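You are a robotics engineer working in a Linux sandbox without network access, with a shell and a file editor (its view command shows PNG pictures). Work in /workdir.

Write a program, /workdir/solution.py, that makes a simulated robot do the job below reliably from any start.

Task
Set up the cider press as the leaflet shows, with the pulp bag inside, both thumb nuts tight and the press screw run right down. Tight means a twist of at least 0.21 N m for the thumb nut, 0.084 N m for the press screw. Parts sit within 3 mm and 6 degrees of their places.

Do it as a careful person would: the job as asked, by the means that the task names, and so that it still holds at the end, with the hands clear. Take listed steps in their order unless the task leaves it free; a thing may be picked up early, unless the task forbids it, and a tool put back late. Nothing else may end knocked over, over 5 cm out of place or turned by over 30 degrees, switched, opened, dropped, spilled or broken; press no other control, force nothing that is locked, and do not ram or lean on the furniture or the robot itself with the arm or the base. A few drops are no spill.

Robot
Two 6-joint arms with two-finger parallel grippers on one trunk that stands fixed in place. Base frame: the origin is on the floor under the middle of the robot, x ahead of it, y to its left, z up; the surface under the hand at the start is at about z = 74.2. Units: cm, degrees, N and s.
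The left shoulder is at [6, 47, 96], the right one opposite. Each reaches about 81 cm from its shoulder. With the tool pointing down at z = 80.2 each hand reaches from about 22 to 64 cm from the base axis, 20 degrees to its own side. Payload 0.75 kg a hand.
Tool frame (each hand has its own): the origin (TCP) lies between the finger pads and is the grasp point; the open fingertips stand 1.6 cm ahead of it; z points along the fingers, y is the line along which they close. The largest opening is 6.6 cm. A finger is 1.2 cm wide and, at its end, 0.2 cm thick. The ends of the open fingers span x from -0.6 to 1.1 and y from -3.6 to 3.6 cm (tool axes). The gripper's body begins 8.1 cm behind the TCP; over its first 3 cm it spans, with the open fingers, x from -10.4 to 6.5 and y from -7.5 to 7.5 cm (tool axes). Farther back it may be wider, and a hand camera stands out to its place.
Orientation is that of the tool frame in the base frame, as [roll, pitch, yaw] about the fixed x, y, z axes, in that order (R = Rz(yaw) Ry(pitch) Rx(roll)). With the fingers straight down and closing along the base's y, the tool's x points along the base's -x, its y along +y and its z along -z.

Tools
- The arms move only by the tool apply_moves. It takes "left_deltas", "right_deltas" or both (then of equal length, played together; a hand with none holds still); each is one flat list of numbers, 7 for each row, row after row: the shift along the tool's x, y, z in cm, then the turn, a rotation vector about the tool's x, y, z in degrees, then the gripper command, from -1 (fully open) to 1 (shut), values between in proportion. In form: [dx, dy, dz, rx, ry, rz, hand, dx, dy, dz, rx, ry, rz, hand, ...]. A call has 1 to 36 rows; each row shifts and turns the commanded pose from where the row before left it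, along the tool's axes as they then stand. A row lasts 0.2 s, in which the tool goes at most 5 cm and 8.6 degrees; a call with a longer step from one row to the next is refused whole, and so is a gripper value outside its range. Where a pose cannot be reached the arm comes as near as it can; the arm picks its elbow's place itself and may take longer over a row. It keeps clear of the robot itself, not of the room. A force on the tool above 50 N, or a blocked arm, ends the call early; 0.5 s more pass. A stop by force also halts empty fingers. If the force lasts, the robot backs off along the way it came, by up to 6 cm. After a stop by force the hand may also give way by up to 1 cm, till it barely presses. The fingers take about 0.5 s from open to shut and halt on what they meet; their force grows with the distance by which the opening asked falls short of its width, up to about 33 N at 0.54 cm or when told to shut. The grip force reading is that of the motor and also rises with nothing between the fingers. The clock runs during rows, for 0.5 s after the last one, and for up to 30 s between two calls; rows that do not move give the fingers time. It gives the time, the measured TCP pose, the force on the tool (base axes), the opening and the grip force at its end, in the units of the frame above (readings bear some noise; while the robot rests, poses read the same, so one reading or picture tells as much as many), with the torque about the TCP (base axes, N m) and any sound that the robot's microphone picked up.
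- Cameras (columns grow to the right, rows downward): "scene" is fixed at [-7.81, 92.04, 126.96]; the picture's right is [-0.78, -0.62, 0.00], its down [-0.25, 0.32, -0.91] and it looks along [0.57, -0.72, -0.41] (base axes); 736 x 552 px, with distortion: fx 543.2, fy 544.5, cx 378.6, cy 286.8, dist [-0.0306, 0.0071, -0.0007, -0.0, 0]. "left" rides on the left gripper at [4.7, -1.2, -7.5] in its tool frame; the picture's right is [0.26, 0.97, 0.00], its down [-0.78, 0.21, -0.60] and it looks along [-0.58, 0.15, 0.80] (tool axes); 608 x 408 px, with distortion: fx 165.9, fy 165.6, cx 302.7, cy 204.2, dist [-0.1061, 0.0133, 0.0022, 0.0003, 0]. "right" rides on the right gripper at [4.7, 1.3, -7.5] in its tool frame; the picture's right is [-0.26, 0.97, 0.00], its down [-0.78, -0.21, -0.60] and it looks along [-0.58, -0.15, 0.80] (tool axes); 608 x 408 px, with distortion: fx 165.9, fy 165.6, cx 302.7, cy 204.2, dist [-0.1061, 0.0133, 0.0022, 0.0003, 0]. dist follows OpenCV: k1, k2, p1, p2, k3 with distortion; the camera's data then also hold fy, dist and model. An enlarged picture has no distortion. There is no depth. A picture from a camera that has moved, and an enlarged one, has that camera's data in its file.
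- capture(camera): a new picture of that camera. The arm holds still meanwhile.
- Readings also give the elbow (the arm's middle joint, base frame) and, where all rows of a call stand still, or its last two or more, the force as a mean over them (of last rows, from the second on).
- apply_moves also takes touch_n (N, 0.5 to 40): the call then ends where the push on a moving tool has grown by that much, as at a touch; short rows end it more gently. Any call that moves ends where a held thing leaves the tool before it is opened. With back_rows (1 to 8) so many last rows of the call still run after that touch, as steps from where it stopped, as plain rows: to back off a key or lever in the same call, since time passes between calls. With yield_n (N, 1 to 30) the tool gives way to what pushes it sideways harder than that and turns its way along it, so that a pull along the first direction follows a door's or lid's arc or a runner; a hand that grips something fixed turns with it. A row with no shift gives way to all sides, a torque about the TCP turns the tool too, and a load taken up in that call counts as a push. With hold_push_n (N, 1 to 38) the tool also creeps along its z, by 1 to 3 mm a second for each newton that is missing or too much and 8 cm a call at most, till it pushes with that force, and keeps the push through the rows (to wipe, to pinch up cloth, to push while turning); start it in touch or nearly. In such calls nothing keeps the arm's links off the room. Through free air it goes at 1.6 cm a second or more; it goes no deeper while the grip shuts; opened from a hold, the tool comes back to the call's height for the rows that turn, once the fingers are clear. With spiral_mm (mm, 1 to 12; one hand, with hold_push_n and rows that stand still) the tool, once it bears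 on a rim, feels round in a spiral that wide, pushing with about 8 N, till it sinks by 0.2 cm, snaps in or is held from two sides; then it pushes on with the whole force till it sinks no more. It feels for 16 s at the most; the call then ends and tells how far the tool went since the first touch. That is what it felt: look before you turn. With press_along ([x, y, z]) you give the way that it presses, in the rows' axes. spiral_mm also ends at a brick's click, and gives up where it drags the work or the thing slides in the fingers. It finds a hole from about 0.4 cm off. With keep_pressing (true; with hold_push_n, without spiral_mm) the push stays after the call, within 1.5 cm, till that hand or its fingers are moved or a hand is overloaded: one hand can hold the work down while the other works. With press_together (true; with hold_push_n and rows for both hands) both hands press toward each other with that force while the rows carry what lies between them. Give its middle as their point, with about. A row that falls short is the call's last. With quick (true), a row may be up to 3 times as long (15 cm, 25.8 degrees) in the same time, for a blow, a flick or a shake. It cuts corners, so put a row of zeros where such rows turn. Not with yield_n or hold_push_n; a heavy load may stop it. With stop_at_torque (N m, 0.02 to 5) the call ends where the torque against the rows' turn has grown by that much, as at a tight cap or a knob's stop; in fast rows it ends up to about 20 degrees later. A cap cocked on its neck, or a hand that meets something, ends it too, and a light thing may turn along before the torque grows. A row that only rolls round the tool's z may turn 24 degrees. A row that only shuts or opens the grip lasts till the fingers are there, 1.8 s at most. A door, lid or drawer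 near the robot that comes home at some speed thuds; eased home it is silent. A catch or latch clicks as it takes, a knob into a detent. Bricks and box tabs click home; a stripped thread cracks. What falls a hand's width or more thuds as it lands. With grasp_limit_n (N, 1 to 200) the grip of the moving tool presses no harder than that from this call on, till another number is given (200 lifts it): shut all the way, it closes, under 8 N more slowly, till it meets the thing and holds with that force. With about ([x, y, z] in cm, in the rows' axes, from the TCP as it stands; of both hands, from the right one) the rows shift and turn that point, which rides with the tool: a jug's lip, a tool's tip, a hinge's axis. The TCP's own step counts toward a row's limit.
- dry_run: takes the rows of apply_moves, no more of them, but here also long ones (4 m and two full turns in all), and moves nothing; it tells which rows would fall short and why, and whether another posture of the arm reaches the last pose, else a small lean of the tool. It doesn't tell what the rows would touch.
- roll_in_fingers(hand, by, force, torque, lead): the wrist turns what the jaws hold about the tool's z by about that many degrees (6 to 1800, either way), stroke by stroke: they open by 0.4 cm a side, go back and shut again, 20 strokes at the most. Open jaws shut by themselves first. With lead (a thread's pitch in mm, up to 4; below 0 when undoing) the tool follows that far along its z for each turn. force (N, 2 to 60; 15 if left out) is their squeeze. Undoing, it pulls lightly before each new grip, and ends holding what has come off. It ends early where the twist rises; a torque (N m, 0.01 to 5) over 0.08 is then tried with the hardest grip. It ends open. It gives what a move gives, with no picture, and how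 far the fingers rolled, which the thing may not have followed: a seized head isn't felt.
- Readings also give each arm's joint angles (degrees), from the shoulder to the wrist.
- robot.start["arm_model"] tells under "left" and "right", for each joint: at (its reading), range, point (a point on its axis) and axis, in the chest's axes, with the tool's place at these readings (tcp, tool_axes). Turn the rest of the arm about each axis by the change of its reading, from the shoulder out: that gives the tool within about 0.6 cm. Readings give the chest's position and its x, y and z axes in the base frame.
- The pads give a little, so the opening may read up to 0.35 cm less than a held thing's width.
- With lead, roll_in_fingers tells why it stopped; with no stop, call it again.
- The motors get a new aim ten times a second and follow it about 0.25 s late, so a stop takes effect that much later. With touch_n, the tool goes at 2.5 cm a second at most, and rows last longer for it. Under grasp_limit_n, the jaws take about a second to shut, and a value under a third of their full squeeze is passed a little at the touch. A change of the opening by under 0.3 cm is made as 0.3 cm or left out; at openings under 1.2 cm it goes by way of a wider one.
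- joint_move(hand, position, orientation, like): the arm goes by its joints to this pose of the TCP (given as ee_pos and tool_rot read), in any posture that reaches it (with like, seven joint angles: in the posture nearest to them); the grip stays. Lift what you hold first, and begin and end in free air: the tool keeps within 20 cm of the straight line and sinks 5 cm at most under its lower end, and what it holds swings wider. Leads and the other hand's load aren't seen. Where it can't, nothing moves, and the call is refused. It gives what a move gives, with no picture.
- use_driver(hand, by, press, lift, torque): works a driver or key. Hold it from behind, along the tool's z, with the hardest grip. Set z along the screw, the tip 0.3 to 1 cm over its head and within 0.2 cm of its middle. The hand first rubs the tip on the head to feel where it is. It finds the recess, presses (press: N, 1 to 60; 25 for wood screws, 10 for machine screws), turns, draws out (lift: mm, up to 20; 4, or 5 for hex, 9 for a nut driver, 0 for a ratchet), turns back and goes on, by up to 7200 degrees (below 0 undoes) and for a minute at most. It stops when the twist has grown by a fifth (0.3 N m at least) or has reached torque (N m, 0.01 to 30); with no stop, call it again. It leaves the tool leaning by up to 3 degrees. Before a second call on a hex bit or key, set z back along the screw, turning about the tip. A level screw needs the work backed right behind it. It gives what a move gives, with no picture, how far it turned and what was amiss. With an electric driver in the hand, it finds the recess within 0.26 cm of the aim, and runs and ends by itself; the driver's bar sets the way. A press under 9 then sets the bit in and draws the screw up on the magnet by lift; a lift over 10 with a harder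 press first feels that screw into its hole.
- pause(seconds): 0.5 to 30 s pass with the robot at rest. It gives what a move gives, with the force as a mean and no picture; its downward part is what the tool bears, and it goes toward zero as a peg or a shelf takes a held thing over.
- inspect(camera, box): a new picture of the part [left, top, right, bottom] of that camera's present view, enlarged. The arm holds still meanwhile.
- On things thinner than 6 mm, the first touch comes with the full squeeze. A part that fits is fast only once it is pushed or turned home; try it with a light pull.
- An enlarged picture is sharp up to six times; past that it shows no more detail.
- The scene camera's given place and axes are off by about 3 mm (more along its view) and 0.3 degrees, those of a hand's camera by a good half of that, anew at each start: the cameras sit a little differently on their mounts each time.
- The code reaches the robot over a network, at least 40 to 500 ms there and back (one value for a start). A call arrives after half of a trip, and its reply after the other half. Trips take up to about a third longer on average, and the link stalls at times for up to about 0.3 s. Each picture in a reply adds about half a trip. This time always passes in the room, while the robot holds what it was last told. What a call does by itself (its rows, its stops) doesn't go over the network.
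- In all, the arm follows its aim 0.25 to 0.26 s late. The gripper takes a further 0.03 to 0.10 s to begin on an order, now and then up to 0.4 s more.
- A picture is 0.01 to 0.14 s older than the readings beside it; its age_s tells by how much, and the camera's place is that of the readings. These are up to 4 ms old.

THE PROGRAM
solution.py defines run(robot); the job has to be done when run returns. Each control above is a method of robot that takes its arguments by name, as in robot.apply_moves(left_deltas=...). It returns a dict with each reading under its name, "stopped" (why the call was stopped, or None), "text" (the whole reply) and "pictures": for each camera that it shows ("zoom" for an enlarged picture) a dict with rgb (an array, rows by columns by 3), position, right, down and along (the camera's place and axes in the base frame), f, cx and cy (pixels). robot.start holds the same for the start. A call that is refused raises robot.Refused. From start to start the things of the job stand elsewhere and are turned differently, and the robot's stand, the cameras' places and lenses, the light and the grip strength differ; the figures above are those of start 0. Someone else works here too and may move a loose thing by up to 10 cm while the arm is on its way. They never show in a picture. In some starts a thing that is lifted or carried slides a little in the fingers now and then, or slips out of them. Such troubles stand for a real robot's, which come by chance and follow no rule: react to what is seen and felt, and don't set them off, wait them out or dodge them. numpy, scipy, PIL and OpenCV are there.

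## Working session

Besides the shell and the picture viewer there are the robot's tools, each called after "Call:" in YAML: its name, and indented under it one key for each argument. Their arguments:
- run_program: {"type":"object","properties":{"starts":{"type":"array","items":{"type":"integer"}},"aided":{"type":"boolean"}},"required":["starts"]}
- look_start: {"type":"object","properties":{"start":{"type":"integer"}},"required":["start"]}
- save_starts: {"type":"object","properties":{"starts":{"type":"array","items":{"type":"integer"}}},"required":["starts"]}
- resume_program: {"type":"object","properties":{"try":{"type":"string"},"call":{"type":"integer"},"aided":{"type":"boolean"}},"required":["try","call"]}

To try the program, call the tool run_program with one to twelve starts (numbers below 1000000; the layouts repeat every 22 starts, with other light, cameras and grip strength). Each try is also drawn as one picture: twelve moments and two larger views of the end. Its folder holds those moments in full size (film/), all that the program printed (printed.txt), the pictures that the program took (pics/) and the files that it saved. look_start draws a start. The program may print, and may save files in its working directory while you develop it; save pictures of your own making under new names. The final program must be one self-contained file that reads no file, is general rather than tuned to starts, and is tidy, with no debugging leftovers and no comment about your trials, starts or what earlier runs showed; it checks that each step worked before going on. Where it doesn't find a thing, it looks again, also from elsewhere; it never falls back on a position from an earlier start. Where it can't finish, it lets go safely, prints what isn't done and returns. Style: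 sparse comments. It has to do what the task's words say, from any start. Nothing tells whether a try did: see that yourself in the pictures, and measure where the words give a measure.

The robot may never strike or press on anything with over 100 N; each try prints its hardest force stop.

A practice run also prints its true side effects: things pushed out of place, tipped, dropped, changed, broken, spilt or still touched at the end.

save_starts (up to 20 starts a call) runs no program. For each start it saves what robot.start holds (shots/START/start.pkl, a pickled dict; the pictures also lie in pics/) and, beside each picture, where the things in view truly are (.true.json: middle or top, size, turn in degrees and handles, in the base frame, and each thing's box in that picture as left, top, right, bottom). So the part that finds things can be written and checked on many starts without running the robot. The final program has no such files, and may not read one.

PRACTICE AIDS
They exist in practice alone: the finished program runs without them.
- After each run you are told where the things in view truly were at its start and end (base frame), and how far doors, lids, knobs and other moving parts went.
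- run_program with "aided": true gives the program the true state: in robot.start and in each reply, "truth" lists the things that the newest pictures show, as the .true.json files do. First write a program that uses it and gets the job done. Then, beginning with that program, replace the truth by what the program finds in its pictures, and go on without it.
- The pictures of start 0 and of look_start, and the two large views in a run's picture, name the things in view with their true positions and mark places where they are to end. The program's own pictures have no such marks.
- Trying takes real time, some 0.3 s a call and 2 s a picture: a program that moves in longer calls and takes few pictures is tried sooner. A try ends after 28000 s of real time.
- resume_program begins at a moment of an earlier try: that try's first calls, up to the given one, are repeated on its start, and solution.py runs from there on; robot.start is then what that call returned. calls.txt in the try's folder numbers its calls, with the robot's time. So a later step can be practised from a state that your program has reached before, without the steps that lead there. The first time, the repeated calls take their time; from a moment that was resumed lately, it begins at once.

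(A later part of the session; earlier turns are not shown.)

```bash
cd /workdir; cat src/i_hands.py | head -330
```

```text
class Grip:
    """A hold on a part: the point between the pads, how far ahead of the TCP it lies, and the hand's axes.

    The hand may come with a lean and a skew, which the part takes on about the pivot as the pads shut."""

    def __init__(self, point, width, tilt=0.0, ahead=0.0, way=0.0, play=1.8, lie=np.eye(3), lean=0.0, skew=0.0,
                 favour=0.0, pivot=(0, 0, 0)):
        self.point, self.width, self.ahead, self.play = point, width, ahead, play
        self.axes, pivot = lie.T @ downward(point, tilt, way)[:3, :3], shift(*pivot) @ shift(z=ahead)
        self.lean = pivot @ frame(turn([lean, 0, 0] + skew * downward(point, tilt)[2, :3])) @ inv(pivot)
        self.cost = tilt / 25 + abs(lean) / 3 + abs(skew) / 10 - favour
        self.cant = norm(turn_of(self.lean[:3, :3]))

    def hold(self, scale):
        return frame(self.axes, np.multiply(self.point, scale)) @ shift(z=-self.ahead)

    def pose(self, scale):
        return self.hold(scale) @ self.lean

    def opening(self, scale):
        return min(self.width * scale + self.play, 6.6)


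def way_back(T):
    """The way in which a hand at T best comes off what is between its pads."""
    return -T[:3, 2] if T[2, 2] > -0.52 else unit(UP - T[:3, 1] * T[2, 1])


def low_grip(y, floor, width, tilt):
    """A grip whose fingertips just clear the floor."""
    return Grip((0, y, floor + 0.25 + 0.6 * np.cos(tilt * RAD) + np.sin(tilt * RAD)), width, tilt, 1.05)


def cross_grips(rest, points, axis, width, tilts=(0, 15, 30, 45, 56)):
    """Grips from above across a limb, along this axis, of a part that rests thus."""
    return [Grip(at(inv(rest), [x, y, max(z, low_grip(0, 0, 0, tilt).point[2])]), width, tilt, 1.05,
                 heading(rest[:3, axis]) + way, 1.3 + abs(skew) / 12, rest[:3, :3], skew=skew)
            for x, y, z in at(rest, points) for tilt in tilts for way in (0, 180) for skew in about(28 * (tilt > 40), 28)]


TILTS = (0, 15, 30)
# The grips by which the left hand fits each part, and all those by which a hand can take it.
GRIPS = {"stave": [Grip((0, 0, STAVE_LENGTH - 0.3), 0.96, 15, way=180, play=2.0)],
         "hoop": [low_grip(y, 0.75, 1.65, tilt) for tilt in TILTS for y in (-5.6, 5.6)],
         "bag": [Grip((0, 0, 11 + tilt / 500), 1.9, tilt, 1.05) for tilt in (*TILTS, 42, 52)],
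         "plate": [low_grip(0, 0.85, 4.4, tilt) for tilt in TILTS],
         "beam": [low_grip(0, 0, 2.92, tilt) for tilt in TILTS]
         + [Grip((0, 0, 1.15), 2.92, ahead=1.05, play=1.2, lean=lean) for lean in (-11, 11)],
         "nut": [low_grip(0, 0.15, 2.9, 0)],
         "screw": [Grip((0, 0, 0), 2.68, ahead=0.8)]}
HANDLES = {"stave": GRIPS["stave"] + [Grip((0, 0, STAVE_LENGTH - 6.5), 0.96, 62, play=2.0, favour=6)]
           + [Grip((0, 0, STAVE_LENGTH - 0.9), width, tilt, 1.05, way, 1.3, favour=-1.5)
              for width, way in ((0.96, 0), (2.5, 90)) for tilt in (-18, 0, 18)]
           + [grip for rest, width in zip(RESTS["stave"], (2.5, 0.96))
              for grip in cross_grips(rest, [(0, 0, z) for z in (4.5, 2.6, 1.0)], 2, width)],
           "hoop": GRIPS["hoop"] + cross_grips(RESTS["hoop"][1], [(0, 6.33, 0.6)], 0, 0.25, TILTS),
           "bag": GRIPS["bag"],
           "plate": GRIPS["plate"] + [low_grip(0, 0.85, 4.4, 45)]
           + [Grip((-3.3, 0, 0.39), 0.77, 90, 1.05, 0, 6, turn([90 * k, 0, 0]), 24 * k, pivot=(0, -2.4 * k, 4.3)) for k in (-1, 1)],
           "beam": GRIPS["beam"] + [grip for rest, width in zip(RESTS["beam"], (2.92, 1.5, 2.92))
                                    for grip in cross_grips(rest, [(-7, 0, 0.75), (7, 0, 0.75)], 0, width, (25, 45))],
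           "nut": [low_grip(0, 0, 2.9, tilt) for tilt in (*TILTS, 40, 52)],
           "screw": [grip for spin in (-7, 7) for points, axis, width in (([(0, 0, z) for z in (-6, -7.5, -8.7)], 2, 1.22),
                                                                          ([(x, 0, 0) for x in (-3.1, 3.1)], 0, 0.8))
                     for grip in cross_grips(lying(85, 0, spin, 1.34), points, axis, width)]}
# Where the pads can meet on each part: the middle and half sizes of a box, the turn of their line from y, and the width.
PINCHES = {"stave": [((0, 0, 3), (1, 0, 2.7), (0, 0, 0), 0.96), ((0, 0, 3), (0, 0.45, 2.7), (0, 0, 90), 2.5)],
           "hoop": [((0, 5.6, 1.6), 0, (0, 0, 0), 1.65), ((0, 6.33, 0.4), 0, (0, 0, 0), 0.25), ((6, 0, 0.93), 0, (90, 0, 0), 1.86)],
           "bag": [((0, 0, 10.7), (0.2, 0, 0.4), (0, 0, 0), 1.9)],
           "plate": [((0, 0, 2), (0.3, 0, 0.6), (0, 0, 0), 4.4), ((3.3, 0, 0.39), (0.6, 0, 0), (90, 0, 0), 0.77)],
           "beam": [((6.5, 0, 0.75), (5, 0, 0.6), (0, 0, 0), 2.92), ((7, 0, 0.75), (4.5, 1.1, 0), (90, 0, 0), 1.5)],
           "nut": [((0, 0, 0.68), (0.2, 0, 0.65), (0, 0, 0), 2.9), ((0, 0, 0.68), (1.1, 0, 0), (90, 0, 0), 1.35)],
           "screw": [pinch for a in range(0, 180, 15) for pinch in (((0, 0, -5.7), (0, 0, 3.3), (0, 0, a), 1.22),
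                                                                    ((3.1, 0, 0), (0.7, 0, 0), (a, 0, 0), 0.8))]}


def pinch_grip(pinch, u):
    """The grip at a pinch that is given by seven numbers between -1 and 1."""
    middle, half, lie, width = pinch
    tilt, lean, skew = 200 * u[3], 28 * u[4] ** 3, 28 * u[5] ** 3
    grip = Grip(middle + half * u[:3], width, tilt, 1.05, 180 * (u[6] > 0), 1.1 + np.hypot(lean, skew) / 14, turn(lie), lean, skew)
    grip.cost = (grip.cant / 15) ** 2
    return grip


class Hands(Bench):
    def best_turn(self, arm, part, T, G, opening, rise=3.0, ignore=(), roll=None, step=0):
        """Merit of the best of the part's like turns at T, for a hand that holds it at G, and that turn."""
        best = (-1000, -1000, np.eye(4))
        ignore = [part, *ignore] + [self.bag] * (part is self.plate and self.bag.parent is self.base)
        for like in part.likes(step):
            E = T @ like @ G
            if E[2, 2] < -0.25:
                merit = self.merit(arm, E, ignore, opening) + min(arm.spare(moved(E, rise * UP)) - 5, 0)
                merit -= 0 if roll is None else abs(arm.joints_for(E)[5] - roll) / 3
                best = max(best, (merit - part.heavy * arm.strain(E), merit, like), key=lambda choice: choice[0])
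        return best[1:]

    def rate(self, arm, part, T, grip):
        return self.best_turn(arm, part, T, grip.pose(self.scale), grip.opening(self.scale), ignore=self.belief.arms)[0]

    def rate_held(self, arm, part, T, grip, rise=3.0):
        return self.best_turn(arm, part, T, grip.hold(self.scale), grip.width + 0.8, rise, self.belief.arms)[0]

    def plan_grip(self, arm, part, grips, goal=None, rise=3.0):
        """The best grip for taking the part from where it is and setting it at the goal, and the merit of taking it."""
        best = (-np.inf, -np.inf, None)
        for grip in sorted(grips, key=lambda grip: grip.cost):
            if best[0] > -1.5 - grip.cost:
                break
            G = grip.pose(self.scale)
            merit, like = self.best_turn(arm, part, part.pose(), G, grip.opening(self.scale), ignore=self.belief.arms)
            score = merit - grip.cost + 3 * min(merit + 5, 0) - part.heavy * arm.strain(part.pose() @ like @ G)
            if goal is not None and score > best[0]:
                score += self.rate_held(arm, part, goal, grip, rise)
            best = max(best, (score, merit, grip), key=lambda choice: choice[0])
        return best[1:]

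    def close_in(self, arm, T, point=(0, 0, 0), tolerance=0.1, way=UP):
        """Comes down to T in shrinking steps, until the point of the hand is over its place."""
        miss = np.inf
        for k in range(7):
            stopped = arm.glide(T if k else moved(T, 0.6 * way), 1.0 if k else 1.5) or ""
            before, miss = miss, at(T, point) - at(arm.pose(), point)
            log("close_in", miss, gap(arm.pose(), T)[3:])
            if "force" in stopped or k > 1 and norm(miss) > 1 and norm(miss - before) < 0.3:
                raise Trouble(f"the {arm.side} hand met something")
            if k and norm(miss - 0.7 * way * (miss @ way)) < tolerance:
                break

    def shut_on(self, arm, part, width, cant=0):
        arm.fingers(0)
        log("grip", part.name, arm.opening, width * self.scale)
        if not -0.65 < arm.opening - width * self.scale < (0.6 if part is self.bag else 0.35) + cant / 30:
            raise Trouble(f"the {arm.side} hand missed the {part.name}")
        arm.held = min(arm.opening, width * self.scale)

    def attach(self, arm, part, grip):
        """Shuts the hand on the part, which the pads centre."""
        self.shut_on(arm, part, grip.width, grip.cant)
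        G = grip.hold(self.scale)
        slip, across = gap(G, inv(part.pose()) @ arm.pose() @ inv(grip.lean)), G[:3, 1]
        slip = np.r_[slip[:3] - across * (slip[:3] @ across), across * (slip[3:] @ across)]
        part.put(arm, inv(nudge(G, slip)), IN_HAND)

    def sight(self, arm, part, doubt=NUDGED, marks=()):
        """Checks from where the hand is that the part, and what carries it, is still there."""
        parts = [part, *marks] + [part.parent] * isinstance(part.parent, Part)
        parts[-1].doubt(doubt * [1, 1, 1, 1, 1, parts[-1].period > 0])
        shares = self.belief.observe(arm, arm.picture(part.body(), 20), parts, 0.45)
        if shares[part] < 0.45:
            lost = parts[-1] if shares[parts[-1]] < 0.45 else part
            lost.known = False
            raise Trouble(f"the {lost.name} is not where it was")

    def approach(self, arm, part, grip):
        """From where the open hand best comes to this grip."""
        T, hold = part.pose() @ grip.pose(self.scale), part.pose() @ grip.hold(self.scale)

        def clear(way):
            return min(self.clearance(arm, T, (), grip.opening(self.scale), np.outer([0.7, 1.5, 3, 5], way)), 0.3)

        return max([way_back(T if T[2, 2] > -0.52 else hold), way_back(T), -T[:3, 2], UP], key=clear)

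    def pick(self, arm, part, grip):
        G, opening = grip.pose(self.scale), grip.opening(self.scale)
        merit, like = self.best_turn(arm, part, part.pose(), G, opening)
        if merit < -12:
            raise Trouble(f"the {arm.side} hand cannot get at the {part.name}")
        part.relabel(like)
        arm.grip, way = 1 - opening / 3.3, self.approach(arm, part, grip)
        log("pick", arm.side, part.name, np.round(grip.point, 2), "tilt", angle((part.pose() @ G)[:3, 2], -UP), "cant", grip.cant, "cost", grip.cost, merit)
        posture = arm.joints_for(part.pose() @ G)
        for back in [5 * way + 7 * UP] * (part.parent is self.rack and arm is self.right) + [5 * way]:
            self.travel(arm, arm.within(moved(part.pose() @ G, back)), posture)
            self.sight(arm, part)
        on_table = part.parent is None and part.body()[:, 2].min() < self.table + 1.2
        try:
            self.close_in(arm, moved(part.pose() @ G, 2.2 * way), tolerance=0.2, way=way)
            self.sight(arm, part, JOGGED)
            self.close_in(arm, part.pose() @ G, (0, 0, 1), 0.12, way)
            if arm.off(part.pose() @ G) > 0.7:
                raise Trouble(f"the {arm.side} hand does not get down to the {part.name}")
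            self.attach(arm, part, grip)
        except Trouble:
            grip.cost += 1.5 * part.known
            raise
        for reach in (49 if part.heavy else np.inf, 45, 38):
            if on_table:
                self.draw_in(arm, reach)
            way = self.way_up(arm, arm.pose()) if on_table else UP
            lift = next((k for k in (3.5, 7, 10) if self.clearance(arm, moved(arm.pose(), k * way)) > 0.3), 13)
            T = arm.within(moved(arm.pose(), lift * way))
            arm.glide(T, 1.2)
            if not on_table or (T - arm.pose())[2, 3] < 1.6:
                break

    def draw_in(self, arm, reach):
        """Slides the load to within this reach of the shoulder, which cannot raise much at full stretch."""
        T, home = moved(arm.pose(), 0.8 * UP), flat(arm.shoulder - arm.pose()[:3, 3])
        steps = [k * bearing(heading(home) + a) for a in about(60, 15) for k in (3, 6, 9, 12, 15)] * int(norm(home) > reach + 2)
        free = [d for d in steps if arm.spare(moved(T, d)) > 3 and self.clearance(arm, T, sweep=np.linspace(0, d, 8)[1:]) > 0.6]
        if free:
            arm.glide(moved(T, min(free, key=lambda d: max(norm(home - d), reach) + 0.05 * norm(d))), 2.0)

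    def let_go(self, arm, part, parent, sigma):
        ground = shift(z=self.table) if parent is None else parent.pose()
        part.put(parent, inv(ground) @ part.pose(), sigma)
        arm.fingers(arm.opening + 0.8)
        arm.glide(arm.within(moved(arm.pose(), 4 * way_back(arm.pose()))), 1.5)

    def check_hold(self, arm, part, marks=(), points=None):
        """Looks at a held part, with the marks beside it, and follows it if it has slid in the fingers."""
        belief, T, rocks, parts = self.belief, part.local(), part is self.hoop, [part, *marks]
        part.doubt(IN_HAND * [1.2, 1, 1.4, 1 + 1.5 * rocks, 1, 1])
        x, P = belief.x, belief.P
        away = unit(part.point(z=part.level) - arm.camera()[:3, 3]) @ part.ground()[:3, :3]
        depths = [np.r_[0.45 * k * away, 0, 0, 0] for k in about(2 * (part in self.staves), 1)]
        shares = belief.best_fit(arm, arm.picture(part.body() if points is None else points, 14), parts, part.slot, depths, 1)
        if marks and max(map(shares.get, marks)) < 0.4:
            self.base.known = False
            raise Trouble("the base is not where it was")
        share = shares[part]
        if share < (0.75 if rocks else 0.62):
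            first = (share + 0.08, belief.x, belief.P)
            belief.x, belief.P = x, P
            part.doubt(3 * IN_HAND)
            guesses = [gap(T, frame(turn([b, a, 0])) @ T) for a in about(40, 8) for b in about(8 * rocks, 8)]
            share = belief.best_fit(arm, arm.picture(part.body(), 45), parts, part.slot, guesses)[part]
            log("slid", part.name, first[0] - 0.08, share, gap(T, part.local()))
            share, belief.x, belief.P = max(first, (share, belief.x, belief.P), key=lambda fit: fit[0])
        if share < 0.4:
            raise Unseen(f"the {part.name} does not show in the {part.parent.side} hand")

    def lower(self, arm, part, goal, depth, marks=(), push=0.4, foot=(0, 0, 0), roll=None, rim=0.0):
        """Lowers the held part to goal(), a seat this deep; gives how far it stayed above it.

        A shallow seat that seems to be missed is compared with its rim, which is felt that far aside."""
        def hand(height, aside=0):
            return moved(goal() @ twist @ inv(part.local()), height * UP + aside)

        def sink(height, aside=0, **options):
            arm.glide(hand(height, aside), 0.5, free=False, **options)
            return (at(part.pose(), foot) - at(goal() @ twist, foot))[2]

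        def look(doubt):
            self.base.doubt(doubt * JOGGED)
            self.check_hold(arm, part, marks, np.r_[part.body(), part.body(goal())])

        for _ in range(3):
            hold = inv(part.local())
            merit, twist = self.best_turn(arm, part, goal(), hold, arm.held + 0.8, depth + 1.5, self.belief.arms, roll, 5 * bool(roll))
            log("goal", part.name, merit)
            if merit < -14:
                raise Trouble(f"the {part.name} sits badly in the {arm.side} hand")
            self.travel(arm, arm.within(hand(depth + 2.0)))
            look(1)
            if norm(gap(hold, inv(part.local()))[3:]) < 8:
                break
        mouth, stuck = depth - 0.45 if depth else np.inf, False
        for attempt, aside in enumerate([0, 0, *circle(0.16, 4), *circle(0.3, 4) @ rz(45)]):
            self.close_in(arm, hand(depth + 1.1, aside), at(part.local(), foot), 0.3)
            look(0)
            self.close_in(arm, hand(depth + 0.4, aside), at(part.local(), foot), 0.08)
            short = sink(max(depth - 0.9, -push), aside)
            log("lower", part.name, attempt, short, depth, gap(arm.pose(), hand(short)), arm.force)
            if short < mouth:
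                if short > 1.2:
                    short = sink(0.6, touch_n=12)
                if short < 1.8 and depth > 0.9 - push:
                    short = sink(-push)
                log("seated", part.name, short, gap(arm.pose(), hand(short)), arm.force)
                if short < 0.6 or stuck:
                    return short
                stuck = True
            arm.glide(hand(depth + 1.1), 1.0)
            if rim and not attempt:
                aside = rim * arm.pose()[:3, 1]
                self.close_in(arm, hand(depth + 0.4, aside), at(part.local(), foot), 0.15)
                mouth = sink(depth - 0.9, aside) - 0.2
                log("rim", mouth + 0.2, arm.force)
                arm.glide(hand(depth + 1.1, aside), 1.0)
            elif rim and attempt < 4:
                mouth += 0.03
            look(1)
        raise Trouble(f"the {part.name} does not go in")

    def set_down(self, arm, part, spot):
        """Lays the part on the table; by touch, if it does not show in the hand. A spot where that fails is shunned."""
        goal, sure = moved(spot, self.table * UP), part.resting(spot)
        self.shunned.append(part.body(goal))
        try:
            self.check_hold(arm, part)
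            self.lower(arm, part, lambda: goal, 0, push=0.25)
        except Unseen:
            G, sure = inv(part.local()), False
            T = goal @ self.best_turn(arm, part, goal, G, arm.opening + 0.8)[1] @ G
            self.travel(arm, arm.within(moved(T, 9 * UP)))
            arm.glide(T, 0.5, free=False, touch_n=15)
        self.shunned.pop()
        self.let_go(arm, part, None, ON_TABLE)
        self.lay(part, spot)
        part.known = sure
        if sure:
            self.sight(arm, part, JOGGED)
        else:
            self.find_again(part)

    def apart(self, H, G):
        """The room between two hands that hold a part at H and G."""
        P = at(inv(H) @ G, self.left.shape(4))
        return min(solid.distance(P).min() + (solid not in BODY) for solid in BODY + OPEN_FINGERS)

    def passing(self, part):
        """The grips from which the left hand can take the part over."""
        holds = [like @ grip.pose(self.scale) for like in part.likes() for grip in GRIPS[part.name]]
        return [grip for grip in self.handles(part) if any(self.apart(grip.hold(self.scale), G) > 1.5 for G in holds)]

    def fits(self, part, grip):
        """Whether the grip touches the part with the pads alone."""
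        return part.distance(at(grip.pose(self.scale), self.left.shape(grip.opening(self.scale) - 0.8)), np.eye(4)) > 0

    def handles(self, part):
        return [grip for grip in HANDLES[part.name] if grip in GRIPS[part.name] or self.fits(part, grip)]

    def usable(self, arm, part):
        return [grip for grip in self.handles(part) if self.rate(arm, part, part.pose(), grip) > -6]
```

```bash
cd /workdir; cat src/i_hands.py | tail -n +331
```

```text
    def improvised(self, arm, part):
        """Grips for a part that lies awkwardly: the best of many random ones, and of small changes to those."""
        pinches, found = PINCHES[part.name], []
        draws = [(pinches[k % len(pinches)], RANDOM.uniform(-1, 1, 7)) for k in range(3000 // len(part.likes()) + 150)]
        for spread in (0.25, 0.15, 0.2, 0.1, 0.1, 0):
            for pinch, u in draws:
                grip = pinch_grip(pinch, u)
                if self.fits(part, grip):
                    found.append((self.rate(arm, part, part.pose(), grip) - grip.cost, grip, pinch, u))
            found = sorted((choice for choice in found if choice[0] > -100), key=lambda choice: -choice[0])
            if not found or found[0][0] > -4:
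                break
            sigma = spread * np.r_[2, 2, 2, 0.3, 1, 1, 0]
            draws = [(pinch, np.clip(RANDOM.normal(u, sigma), -1, 1)) for _, _, pinch, u in found[:8] * 10]
        log("improvised", arm.side, [round(float(f[0]), 1) for f in found[:5]], len(found))
        return [grip for score, grip, _, _ in found if score > max(min(found[0][0] - 2, -6), -12)]

    def meeting(self, part):
        """Where both hands have room to hold the part that is in the right one, its like turn and the left's grip."""
        left, right = self.left, self.right
        holds = [(min(self.apart(inv(part.local() @ like), grip.pose(self.scale)) - 2, 0), like, grip)
                 for grip in GRIPS[part.name] for like in part.likes()]
        edge, choices, best = self.inland(), [], (-30, None)
        for room, like, grip in sorted(holds, key=lambda hold: -hold[0])[:4]:
            H, G = inv(part.local() @ like), grip.pose(self.scale)
            for lean, x, y, way in product((0, 15, 30, 50, 70, 90), (25, 30, 35), (-3, 3), (75, 100)):
                R = rz(way) @ turn([0, lean, 0]) @ rz(-heading(H[:3, 2]))
                T = frame(R, [x, y, self.table + 30] - R @ G[:3, 3])
                spare = min(room, left.spare(T @ G @ shift(z=-6)) - 4, right.spare(T @ H @ shift(z=-7)))
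                swing = angle(part.pose()[:3, :3] @ like[:3, 2], T[:3, 2])
                choices.append((10 * spare - swing / 30 + 0.2 * min(edge[cells(T[:3, 3])] - 12, 0), T, like, grip, H, G))
        for merit, T, like, grip, H, G in sorted(choices, key=lambda choice: -choice[0]):
            if merit > best[0]:
                merit += self.merit(right, T @ H, [left]) + self.merit(left, T @ G, [right, part])
                best = max(best, (merit, (T, like, grip)), key=lambda choice: choice[0])
        if best[1] is None:
            raise Trouble(f"the {part.name} cannot be handed over")
        return best[1]

    def hand_over(self, part):
        """The right hand holds the part at a place between the arms, and the left grips it there."""
        left, right = self.left, self.right
        place, like, grip = self.meeting(part)
        part.relabel(like)
        G, left.grip = grip.pose(self.scale), 1 - grip.opening(self.scale) / 3.3
        self.park(left, 16 if part.name in ("stave", "screw") else 35)
        self.travel(right, place @ inv(part.local()))
        self.travel(left, part.pose() @ G @ shift(z=-5.5))
        part.doubt(IN_HAND * 1.7)
        for back in (2.6, 0):
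            self.check_hold(left, part)
            T = part.pose() @ G @ shift(z=-back)
            self.close_in(left, T, tolerance=0.3 if back else 0.12, way=UP if T[2, 2] < -0.8 else -T[:3, 2])
        self.attach(left, part, grip)
        right.fingers(right.held + 2.2)
        right.glide(right.pose() @ shift(z=-7))
        self.travel(right, max((moved(right.pose(), [0, -10, z]) for z in (0, 4, 8)), key=lambda T: min(self.clearance(right, T), 3)))

    def places(self, part, lie, user, reach, barred):
        """Turns and shifts that take the part, lying thus, to free places within this much of the user's reach."""
        others = np.concatenate([p.body() for p in self.belief.known if p is not part] + self.shunned[-2:])
        room = np.minimum(np.minimum(distances(others) - 2.2, barred - 2.5), self.inland() - 2) - 2 * (not part.resting(lie))
        grid, away, choices, found = np.mgrid[24:70, -55:65, 0:1].reshape(3, -1).T, distances(part.body()), [], []
        spare = np.array([user.stretch(p + (self.table + 3) * UP) for p in grid])
        for a in range(0, 360, 360 if lie[2, 2] ** 2 > 0.999 and not part.period else 30):
            T = frame(rz(heading(part.pose()[:3, 0]) + a))
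            T = moved(T, -flat(part.body(T @ lie).mean(0)))
            under = cells(grid[:, None] + part.body(T @ lie))
            least = room[under].min(1)
            cost = away[under].max(1) - 3 * np.minimum(least, 2.5) - 1.2 * np.minimum(spare, 4)
            good = (least >= 0) & (spare > 1 - reach) & (spare < 30)
            choices += [(c, a % 180 if lie[2, 2] > 0.999 else a, p, T) for c, p in zip(cost[good], grid[good])]
        for _, a, p, T in sorted(choices, key=lambda choice: choice[0]):
            if len(found) < 40 and all(a != b or norm(p - q) > 2.5 + len(found) // 20 * 4 for b, q in found):
                found.append((a, p))
                yield moved(T, p)

    def steepest(self, part, rest, grip):
        """The pose of the hand, as near to straight down as can be, that has this grip on the resting part."""
        return min((rest @ like @ grip.hold(self.scale) for like in part.likes()), key=lambda E: E[2, 2])

    def ways_down(self, part, rest, movers, most):
        """Poses from which the part comes to this rest, with who can hold it so: the rest itself, then tipped ones."""
        yield rest, {arm: [grip for grip in grips if self.steepest(part, rest, grip)[2, 2] < -0.34] for arm, grips in movers.items()}
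        ways = []
        for arm, grips in movers.items():
            for grip, tilt in product(grips, (63, 50)):
                E = self.steepest(part, rest, grip)
                tip = max(angle(E[:3, 2], -UP) - tilt, 0)
                R = frame(turn(tip * unit(np.cross(UP, E[:3, 2]))))
                low = part.body(R @ rest)[:, 2].min()
                drop = max(low - at(R @ E, arm.shape(grip.width * self.scale + 0.8))[:, 2].min() + 0.1, 0)
                if 0 < tip + 15 * drop < most:
                    ways.append((tip + 15 * drop + 5 * grip.cant / 15, (arm, tilt), moved(R @ rest, (drop - low) * UP), {arm: [grip]}))
        ways.sort(key=lambda way: way[0])
        for k, (_, kind, lie, able) in enumerate(ways):
            if all(kind != way[1] for way in ways[:k]):
                yield lie, able

    def spot_for(self, part, user, wanted, barred=np.inf, movers=None, most=0):
        """An arm and its grips to lay the part on a free place from which the user takes it by a wanted grip, and that place."""
        movers = movers or {arm: self.usable(arm, part) for arm in (user, self.other(user))}
        for rest in part.rests():
            takes = [grip for grip in wanted if (self.steepest(part, rest, grip) @ grip.lean)[2, 2] < -0.4]
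            for lie, able in self.ways_down(part, rest, movers, most) if takes else ():
                reach = max(angle(self.steepest(part, rest, grip)[:3, 2], -UP) for grip in takes) / 4
                for T in self.places(part, lie, user, reach, barred) if any(able.values()) else ():
                    goal = moved(T, self.table * UP)
                    for arm, grips in able.items():
                        if (any(self.rate_held(arm, part, goal @ lie, grip) > -4.5 for grip in grips)
                                and any(self.rate(user, part, goal @ rest, grip) > -4.5 for grip in takes)):
                            return arm, part, T @ lie, grips
        return None

    def better_spot(self, part, movers):
        """A move that brings the part nearer to the left hand's grip on it, or at least into the open."""
        aims = [(self.left, GRIPS[part.name], 45), (self.right, self.passing(part), 45)]
        aims += [(arm, self.handles(part), most) for most in (45, 100) for arm in self.belief.arms[::-1 if part is self.screw else 1]]
        for user, wanted, most in aims if any(movers.values()) else ():
            move = self.spot_for(part, user, wanted, movers=movers, most=most)
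            if move:
                return move
        return None

    def shift_part(self, arm, part, spot, grips):
        self.park(self.other(arm))
        if part.parent is not arm:
            self.pick(arm, part, self.plan_grip(arm, part, grips, moved(spot, self.table * UP))[1])
        self.set_down(arm, part, spot)

    def fetch(self, part, goal, rise=3.0):
        """Gets the part into the left hand: at once, from the right hand, or after laying it in a better place."""
        left, right, wanted = self.left, self.right, GRIPS[part.name]
        for _ in range(6):
            if not part.known:
                self.find_again(part)
            if part.parent is right:
                self.hand_over(part)
            if part.parent is left:
                return
            arm, (merit, grip) = left, self.plan_grip(left, part, wanted, goal, rise)
            passing = self.passing(part) if merit < -5.5 else []
            other = self.plan_grip(right, part, passing)
            if other[0] > merit:
                arm, (merit, grip) = right, other
            move = merit < -5.5 and (self.better_spot(part, {a: self.usable(a, part) for a in (left, right)})
                                     or self.better_spot(part, {a: self.improvised(a, part) for a in (left, right)}))
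            log("fetch", part.name, arm.side, merit, bool(move))
            if move:
                self.shift_part(*move)
            elif merit > -12:
                self.park(self.other(arm), 16 if arm is right and part.point()[1] < -12 else 35)
                self.pick(arm, part, grip)
            else:
                break
        raise Trouble(f"no hand can get at the {part.name}")

    def towed(self, hitch, way):
        """The base's poses, centimetre by centimetre, while its ring is drawn along a line at this bearing."""
        front, back = (flat(self.base.point(*r * bearing(hitch))) for r in (RING, -RING))
        for _ in range(36):
            along = unit(front - back) * RING * self.scale
            yield frame(rz(heading(along) - hitch), front - along + self.table * UP)
            front, back = front + bearing(way), front - 2 * along

    def ring_hold(self, T, hitch, flip):
        """The left hand on the ring of a base at T, leaning as far as its reach demands."""
        tip = at(T, (RING * bearing(hitch) + 3.0 * UP) * self.scale)
        for lean in range(0, 36, 2):
            R = turn(lean * bearing(heading(tip - self.left.shoulder) - 90)) @ T[:3, :3]
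            E = frame(R, tip) @ downward((0, 0, 1.65), 0, hitch + flip)
            if self.left.spare(moved(E, 3 * UP)) > 6:
                break
        return E

    def tows(self, lack):
        """Ways to draw the base until nothing lacks, the cheapest first, with the parts that must make way."""
        costs = {self.plate: 1.5, self.hoop: 2, self.beam: 2, self.bag: 2, **dict.fromkeys(self.nuts, 1)}
        things = [p for p in self.aboard(None) if p is not self.base]
        home, now, found = heading(self.left.shoulder - self.base.point()), distances(self.base.body()), []
        for hitch in (-126, -90, -54, 54, 90, 126):
            facing = heading(self.base.pose()[:3, 0]) + hitch
            for way in facing + np.arange(-50, 51, 10) if abs(wrap(facing - home)) < 75 else ():
                track = list(self.towed(hitch, way))
                end = next((k for k, T in enumerate(track) if lack(T) < -0.8), None)
                if not end:
                    continue
                swept = np.concatenate([self.base.body(T) for T in track[1:end + 1]])
                lane = distances(swept)
                blockers = [p for p in things if lane[cells(p.body())].min() < min(2.2, now[cells(p.body())].min())]
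                cost = end / 15 + abs(way - facing) / 40 + 0.3 * max(15 - self.inland()[cells(track[end][:3, 3])], 0)
                if self.top[cells(swept[swept[:, 2] < self.table + 1])].mean() > 0.995 and all(p in costs for p in blockers):
                    found += [(cost + sum(costs[p] for p in moving), hitch, track[:end + 1], moving, swept)
                              for moving in (blockers, blockers + [self.bag])[:1 + (self.bag in set(things) - set(blockers))]]
        return sorted(found, key=lambda tow: tow[0])

    def plan_tow(self, lack):
        left, base = self.left, self.base
        aboard = [base, self.right] + self.aboard(base)
        for _, hitch, track, blockers, swept in self.tows(lack):
            choices = []
            for flip in (-90, 90):
                poses = [self.ring_hold(T, hitch, flip) for T in track[::3] + track[-1:]]
                own = min(base.distance(at(E, BODY_CLOUD), T) for E, T in zip(poses, track[::3] + track[-1:]))
                choices.append((min(self.merit(left, E, aboard + blockers, 3.2) for E in poses) + 20 * min(own - 1.2, 0),
                                flip, np.concatenate([at(E, BODY_CLOUD) for E in poses])))
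            merit, flip, hand = max(choices, key=lambda choice: choice[0])
            if merit < -5:
                continue
            moves, places = [], {part: part.start for part in blockers}
            for part in sorted(blockers, key=lambda p: -np.ptp(p.points[:, :2])):
                barred = np.r_[swept, hand[hand[:, 2] < part.body()[:, 2].max() + 2.5], right_of(0)]
                move = self.spot_for(part, left, GRIPS[part.name], distances(barred))
                if move is None:
                    break
                moves.append(move)
                part.start = move[2]
            for part, start in places.items():
                part.start = start
            if len(moves) == len(blockers):
                return hitch, flip, track, moves
        return None

    def draw(self, hitch, flip, track):
        """Draws the base along the track by its ring, with as much force as it turns out to need."""
        left, base = self.left, self.base
        poses = [self.ring_hold(T, hitch, flip) for T in track]
        way, pull, press, done = unit(flat(gap(poses[0], poses[-1]))), 18.0, 4.0, 0
        for end in (*range(1, len(poses) - 1, 2), len(poses) - 1):
            force = pull * way - (press + 0.5 * pull * np.tan(angle(poses[end][:3, 2], -UP) * RAD)) * UP
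            stopped = left.follow([left.pulling(E, force) for E in poses[done:end + 1]], free=False)
            lag, rise = gap(left.pose(), poses[end])[:3] @ np.c_[way, -UP]
            log("towed", end, pull, lag, left.force, left.opening, gap(left.pose(), poses[end])[2:])
            pull, press, done = np.clip(pull + 12 * lag, 0, 42), np.clip(press + 8 * rise, 0, 16), end
            if stopped or lag > 3:
                break
        base.put(None, moved(track[done], -self.table * UP), [1.5, 1.5, 0.1, 0.2, 0.2, 5])
        left.glide(left.pose(), 1.0, free=False)
        return track[:done + 1]

    def tow(self, lack):
        """Draws the base toward the left arm until lack(its pose) is gone."""
        left, base = self.left, self.base
        for _ in range(12):
            plan = lack(base.pose()) > 0.5 and (self.plan_tow(lack) or self.plan_tow(lambda T: lack(T) - 0.6 * lack(base.pose())))
            if not plan:
                break
            hitch, flip, track, moves = plan
            log("tow", hitch, len(track), track[-1][:3, 3], flip, [(m[0].side, m[1].name, m[2][:2, 3]) for m in moves])
            for move in moves:
                self.shift_part(*move)
            self.park(self.right)
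            left.fingers(3.2)
            self.travel(left, self.viewpoint(left, base))
            self.sight(left, base)
            if norm(base.point() - track[0][:3, 3]) > 1.5:
                continue
            self.travel(left, moved(self.ring_hold(base.pose(), hitch, flip), 3.5 * UP))
            self.sight(left, base)
            self.close_in(left, moved(self.ring_hold(base.pose(), hitch, flip), 2.3 * UP), tolerance=0.2)
            self.close_in(left, self.ring_hold(base.pose(), hitch, flip), tolerance=0.25)
            left.fingers(0)
            log("rim", left.opening)
            track = self.draw(hitch, flip, track)
            left.fingers(3.2)
            left.glide(left.within(moved(left.pose(), 4 * UP)), 1.5)
            left.glide(left.within(moved(left.pose(), 15 * UP)))
            self.travel(left, self.viewpoint(left, base))
            guesses = [gap(track[-1], T @ frame(rz(a))) for T in track[::-3] for a in about(16, 8)]
            self.belief.best_fit(left, left.picture(np.r_[base.body(), base.body(track[0])], 10), [base], base.slot, guesses)
            self.sight(left, base, JOGGED)
            log("base at", base.point(), heading(base.pose()[:3, 0]), heading(track[-1][:3, 0]), lack(base.pose()))
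        if lack(base.pose()) > 2:
            raise Trouble("the base does not come within reach")
```

```bash
cd /workdir; cat src/j_job.py
```

```text
# ---------------------------------------------------------------- the job

BASKET_TOP = POCKET_FLOOR + STAVE_LENGTH + 0.23
BAG_LEVEL, PLATE_LEVEL, ENTRY = 2.6, 12.55, 0.6
# For a seated part: the share of its edges that shows, and how far it may seem aside, proud and askew.
SEATS = {"stave": (0.7, 0.4, 0.4, 4), "hoop": (0.75, 0.17, 0.25, 2.2), "bag": (0.4, 0.8, 0.9, 6),
         "plate": (0.6, 0.17, 0.35, 4.5), "beam": (0.8, 0.3, 0.3, 2)}
NUT_TORQUE, SCREW_TORQUE = 0.21, 0.084


class Job(Hands):
    def __init__(self, robot):
        super().__init__(robot)
        self.failures, self.friction = dict.fromkeys(self.staves, 0), 0.03

    def lack(self, T):
        """Centimetres by which the left arm falls short of the work on a base at T."""
        points = [*circle(5.33, 10, RING_TOP + STAVE_LENGTH + 1), (-POST, 0, STUD_TOP + 3), (POST, 0, STUD_TOP + 3),
                  (0, 0, POST_TOP + 2.8 + SCREW_LENGTH)]
        return -min(map(self.left.stretch, at(T, np.array(points) * self.scale)))

    def make_room(self):
        """Moves the nuts out of the middle of the table and draws the base there."""
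        for nut in sorted(self.nuts, key=lambda nut: -nut.point()[1]) * 2:
            move = nut.point()[1] < 32 and (self.spot_for(nut, self.left, GRIPS["nut"], distances(right_of(34)))
                                            or self.spot_for(nut, self.left, HANDLES["nut"][:3]))
            if move:
                self.shift_part(*move)
        self.tow(self.lack)
        apart = distances(self.base.body()) - 5
        for nut in self.nuts:
            move = apart[cells(nut.point())] < 3 and self.spot_for(nut, self.left, GRIPS["nut"], apart)
            if move:
                self.shift_part(*move)

    def tap(self, point):
        """Presses on a point with the shut fingers."""
        left = self.left
        left.fingers(0)
        poses = [frame(left.aimed(point, tilt, 0, roll), point) @ shift(-0.2, 0, -1.65) for tilt in (0, 15) for roll in about(90, 30)]
        T = max(poses, key=lambda T: self.merit(left, moved(T, 2 * UP)))
        self.travel(left, moved(T, 2.5 * UP))
        self.close_in(left, moved(T, 0.8 * UP), tolerance=0.15)
        left.glide(moved(T, -2 * UP), 0.5, free=False, touch_n=12)
        log("tap", (left.pose() - T)[2, 3], left.force)
        left.glide(left.within(moved(T, 4 * UP)), 1.5)
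        left.fingers(4)

    def centre(self, part, seat, beyond):
        """Draws a part to the middle of its seat, and this far on, by shutting the fingers where they would hold it there."""
        left, way = self.left, unit(flat(self.place(seat)[:3, 3] - part.point()))
        opening = min(GRIPS[part.name][0].width * self.scale + 3, 6.6)
        holds = [frame(rz(heading(way) + a), beyond * way) @ grip.pose(self.scale) for grip in GRIPS[part.name] for a in (-90, 90)]
        G = max((G for G in holds if G[:3, 3] @ way < 1),
                key=lambda G: self.merit(left, moved(G, self.place(seat)[:3, 3]), [part, *self.staves], opening) - 3 * G[2, 2])
        left.grip = 1 - opening / 3.3
        self.travel(left, moved(G, self.place(seat)[:3, 3] + 4 * UP))
        self.sight(left, part, JOGGED)
        self.close_in(left, moved(G, self.place(seat)[:3, 3] + 2.2 * UP), tolerance=0.2)
        self.close_in(left, moved(G, self.place(seat)[:3, 3]), (0, 0, 1), 0.06)
        left.fingers(0, 10)
        left.fingers(opening)
        left.glide(left.within(moved(left.pose(), 4 * UP)), 1.5)

    def misfit(self, part, seat):
        """How far the part is beside its seat and above it, and by how many degrees it is askew."""
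        T = inv(self.base.pose()) @ part.pose()
        likes = part.likes(2 * (not part.period or part is self.screw))
        d = min((gap(self.base.sized(seat), T @ like) for like in likes), key=lambda d: norm(d[3:]))
        return np.array([norm(d[:2]), abs(d[2]), norm(d[3:])])

    def at_seat(self, part, seat):
        return part.known and part.parent not in self.belief.arms and (self.misfit(part, seat) < (1, 1.3, 11)).all()

    def measure(self, part, seat):
        """Finds how a part lies that was left at its seat; the hoop may ride on the staves."""
        left, base, left_at, loose = self.left, self.base, part.pose(), part in (self.hoop, self.plate)
        rides = ((0.3, 0.4, 4), (0.8, 0.7, 8), (1.7, 0.4, 20)) * (part is self.hoop)
        guesses = [0] + [np.r_[aside * bearing(a) + rise * UP, tilt * bearing(a + 90)]
                         for aside, rise, tilt in rides for a in range(0, 360, 45)]
        for from_afar in (False, True)[loose:]:
            part.put(base, base.sized(seat), ASKEW if loose else 1.5 * SEATED)
            if from_afar:
                self.travel(left, self.viewpoint(left, part))
            view = left.picture(base.body(), 5) if loose else left.picture(part.body(), 30)
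            share = self.belief.best_fit(left, view, [part, base], part.slot, guesses)[part]
            likeness = Sight(left, view).likeness(left, [part])
            log("check_seat", part.name, int(from_afar), share, likeness, self.misfit(part, seat))
            if share > SEATS[part.name][0] and likeness > 0.05:
                return
        part.known = False
        self.find_again(part, [left_at])

    def settle(self, part, seat, tops):
        """Checks the part in its seat, presses it home on the highest of its tops and centres it."""
        limits = np.array(SEATS[part.name][1:])
        for attempt in range(7):
            self.measure(part, seat)
            _, proud, askew = misfit = self.misfit(part, seat)
            if (misfit < limits * (1 + 0.25 * max(attempt - 2, 0))).all():
                if part.parent is not self.base:
                    part.put(self.base, self.base.sized(seat), SEATED)
                return
            if not self.at_seat(part, seat):
                break
            if part in (self.hoop, self.plate) and (proud < limits[1] and askew < limits[2] or askew > 6 and attempt % 2):
                self.centre(part, seat, 0.4 if askew > 6 else 0.2 * (part is self.hoop))
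            else:
                self.tap(max((part.point(*top) for top in tops), key=lambda p: p[2]))
        raise Trouble(f"the {part.name} is not in its seat")

    def mount(self, part, seat, mouth, tops, marks=(), push=0.4, fall=0.0):
        """Takes the part to its seat on the base, which it enters at the height of the mouth; it may slide the last way alone."""
        if not self.at_seat(part, seat):
            goal, depth = seat @ shift(z=fall), (mouth - seat[2, 3] - fall) * self.scale
            self.fetch(part, self.place(goal), depth + 1.5)
            self.bound = {part: [seat]}
            self.lower(self.left, part, lambda: self.place(goal), depth, [self.base, *marks], push)
            self.let_go(self.left, part, self.base, 4 * SEATED)
        self.settle(part, seat, tops)

    def fit_stave(self, pocket):
        """Takes a stray stave before those in the rack, and those from the right; one that has proved hard comes last."""
        stave = min(self.failures, key=lambda s: (s not in self.left.load() + self.right.load(), self.failures[s] // 2,
                                                  s.parent is self.rack, round(s.start[0, 3] / 2) * self.rack.pose()[1, 0]))
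        try:
            self.mount(stave, pocket @ shift(z=POCKET_FLOOR), RING_TOP, [(0, 0, 0), (0, 0, STAVE_LENGTH)])
        except Trouble as trouble:
            self.failures[stave] += not isinstance(trouble, Dropped) and stave.parent is not self.base
            raise
        del self.failures[stave]

    def tighten(self, torque):
        """Turns on by degrees with the hardest grip; tells whether the part bears the torque, with some to spare."""
        left, wanted, felt = self.left, 1.3 * torque + 0.04 + self.friction, [0]
        left.fingers(0)
        while min(felt[-2:]) < wanted and len(felt) < (30 if max(felt) > torque else 10) and left.command[5] < 171:
            left.roll(left.command[5] + np.clip((wanted - left.torque) / 0.06, 0.6, 2))
            log("probe", left.command[5] - left.q[5], left.q[5], left.torque)
            felt.append(left.torque)
        left.roll(left.q[5] + left.play[5])
        return min(felt[-2:]) >= wanted or np.median(felt[-9:]) > 1.15 * torque + 0.02 + self.friction

    def take_again(self, part, lowest):
        """Grips a part on its thread anew, with the wrist turned back."""
        left, grip = self.left, GRIPS[part.name][0]
        G, left.grip = grip.pose(self.scale), 1 - grip.opening(self.scale) / 3.3
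        part.relabel(self.best_turn(left, part, part.pose(), G, grip.opening(self.scale), roll=-150)[1])
        if norm((part.pose() @ G - left.pose())[:3, 3]) > 4:
            self.travel(left, moved(part.pose() @ G, 2.5 * UP))
        else:
            left.roll(left.joints_for(part.pose() @ G)[5])
            self.friction += 0.3 * (abs(left.torque) - self.friction)
        self.sight(left, part, JOGGED, [self.beam])
        log("height", part.local()[:3, 3] / self.scale, self.friction)
        self.close_in(left, moved(part.pose() @ G, max(lowest * self.scale - part.local()[2, 3], 0) * UP), tolerance=0.1)
        self.shut_on(left, part, grip.width)
        left.glide(moved(left.pose(), -0.15 * UP), 1.0, free=False)

    def leave_on_thread(self, part, x, T):
        left, T = self.left, inv(self.base.pose()) @ T
        sigma = [0.04, 0.04, 0.2, 0.5, 0.5, 8 * (part.period > 0)]
        part.put(self.base, frame(rz(heading(T[:3, 0])), [x * self.scale, 0, T[2, 3]]), sigma)
        left.fingers(GRIPS[part.name][0].opening(self.scale))
        left.glide(left.within(moved(left.pose(), 2.4 * UP)), 1.5)

    def straighten(self, part):
        """Brings the hand in line with a part that has slid in it, under a light squeeze."""
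        left, T = self.left, part.pose()
        left.fingers(0, 6)
        left.glide(min((T @ like @ GRIPS[part.name][0].pose(self.scale) for like in part.likes()), key=left.off), 1.0, free=False)
        part.put(left, inv(left.pose()) @ T, IN_HAND)

    def stroke(self):
        """Turns the wrist to its end under a light squeeze; tells whether the part has bound on the way."""
        return self.left.roll(155, 12, stop_at_torque=0.12, grasp_limit_n=16) or self.left.torque > 0.12

    def start_nut(self, nut, seat):
        self.lower(self.left, nut, lambda: self.place(seat), ENTRY, [self.base, self.beam], 0.3, roll=-150, rim=0.9)
        if angle(self.left.pose()[:3, 2], -UP) > 3:
            self.leave_on_thread(nut, seat[0, 3], nut.pose())

    def start_screw(self, screw, seat):
        """Sets the screw's tip in the bush and turns it, until a light pull shows that the thread has caught."""
        left, tip = self.left, -SCREW_LENGTH * self.scale * UP
        for aside in [0, 0, *circle(0.25, 4)]:
            self.lower(left, screw, lambda: moved(self.place(seat), ENTRY * UP + aside), 0, [self.base, self.beam], 0.9, tip, -150)
            if angle(left.pose()[:3, 2], -UP) > 3:
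                self.straighten(screw)
            if self.stroke():
                log("bound at start", left.q[5], left.torque)
                left.roll(-165, 12)
            T = left.pose()
            left.glide(moved(T, UP), 0.5, free=False)
            log("tug", (left.pose() - T)[2, 3], left.force, screw.point()[2] - self.place(seat)[2, 3], left.opening)
            if (left.pose() - T)[2, 3] < 0.2 - 0.02 * left.force[2]:
                left.glide(T, 0.5, free=False)
                return self.leave_on_thread(screw, 0, screw.pose())
        raise Trouble("the screw does not catch")

    def run_down(self, part, start, x, mouth, lowest, torque):
        """Starts the part on its thread, at the height of the mouth, and turns it down until it bears the torque.

        A part that binds while it is still high is cocked, and is backed off."""
        left, base, seat = self.left, self.base, shift(x, 0, mouth - ENTRY)
        if not (part.known and part.parent not in self.belief.arms and (self.misfit(part, seat) < (0.7, 3, 8)).all()):
            self.fetch(part, self.place(seat))
            self.bound = {part: [seat]}
            self.park(self.right)
            start(part, seat)
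        part.put(base, inv(base.pose()) @ part.pose(), SEATED)
        binds = 0
        for count in range(30):
            if left.grip < 1:
                self.take_again(part, lowest)
            hold, high = inv(left.pose()) @ part.pose(), part.local()[2, 3] / self.scale > (lowest + seat[2, 3]) / 2 + 0.15
            stopped = self.stroke()
            log("stroke", part.name, count, stopped, high, left.q[5], left.torque, left.opening, left.force, left.pose()[:3, 3])
            if stopped and high and binds < 3:
                stopped, binds = False, binds + 1
                left.roll(-165, 12)
            tight = stopped and self.tighten(torque)
            self.leave_on_thread(part, x, left.pose() @ hold)
            if tight:
                self.sight(left, part, JOGGED, [self.beam])
                log("tight at", part.local()[2, 3] / self.scale - lowest)
                return
        raise Trouble(f"the {part.name} does not come tight")

    def steps(self):
        yield "finding the base", self.calibrate
        yield "finding the kit", self.find_kit
        yield "drawing the base within reach", self.make_room
        for k, pocket in enumerate(POCKETS):
            yield f"stave {k + 1}", self.fit_stave, pocket
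        yield ("the hoop", self.mount, self.hoop, shift(z=BASKET_TOP - HOOP_HEIGHT), BASKET_TOP - 0.23,
               circle(5.6, 12, HOOP_HEIGHT), (), 0.1, 1.05)
        yield "the pulp bag", self.mount, self.bag, shift(z=BAG_LEVEL), BASKET_TOP, [(0, 0, 11.87)], [self.hoop], 0.15
        yield "the plate", self.mount, self.plate, shift(z=PLATE_LEVEL), BASKET_TOP, circle(1.5, 6, PLATE_HEIGHT), [self.hoop], 0
        yield "the beam", self.mount, self.beam, shift(z=POST_TOP), STUD_TOP, circle(8, 2, BEAM_HEIGHT)
        for k, x in enumerate((POST, -POST)):
            yield f"thumb nut {k + 1}", self.run_down, self.nuts[k], self.start_nut, x, STUD_TOP, POST_TOP + BEAM_HEIGHT, NUT_TORQUE
        yield ("the press screw", self.run_down, self.screw, self.start_screw, 0, POST_TOP + 1.84 + SCREW_LENGTH,
               PLATE_LEVEL + PLATE_HEIGHT + SCREW_LENGTH, SCREW_TORQUE)
        yield "clearing the hands", self.free_hands

    def free_hands(self):
        """Lets go of what stands firm, draws both hands back and sets down what they carry."""
        arms = sorted(self.belief.arms, key=lambda arm: len(arm.load()))
        for arm in arms:
            if arm.grip == 1 and not arm.load():
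                arm.fingers(arm.opening + 1.3)
        for arm in arms:
            try:
                if self.bag not in arm.load():
                    self.park(arm)
            except Trouble:
                arm.glide(arm.within(moved(arm.pose() @ shift(z=-3), 6 * UP)), 1.5)
                self.park(arm)
        if self.back < np.inf and not self.base.known:
            self.find_again(self.base)
        for arm in arms:
            for part in arm.load():
                G = inv(part.local())
                grip = Grip(G[:3, 3] / self.scale, arm.held, lie=turn([0, 180, 0]) @ G[:3, :3].T)
                move = self.better_spot(part, {arm: [grip]})
                if move:
                    self.shift_part(*move)

    def recover(self):
        self.free_hands()
        if self.back < np.inf:
            self.travel(self.left, self.viewpoint(self.left, self.base))
            self.sight(self.left, self.base)
            for part in (self.rack, self.hoop, self.bag, self.plate, self.beam, *self.nuts, self.screw):
                if not part.known:
                    self.find_again(part)
            if self.aboard(self.base):
                self.tow(lambda T: self.lack(T) - 1)

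    def persist(self, step, *arguments, tries=12):
        """Does a step, and after a mishap puts things right and begins it again; tells whether it is done."""
        for attempt in range(tries):
            try:
                if attempt:
                    self.recover()
                step(*arguments)
                return True
            except Exception as mishap:
                log("MISHAP", mishap)
                print(f"{mishap}.")
        return False


def run(robot):
    job = Job(robot)
    steps = list(job.steps())
    while steps and job.persist(*steps[0][1:]):
        steps.pop(0)
    if steps:
        job.persist(job.free_hands, tries=1)
        print("Not done:", ", ".join(step[0] for step in steps))
    else:
        print("The press is set up.")
```

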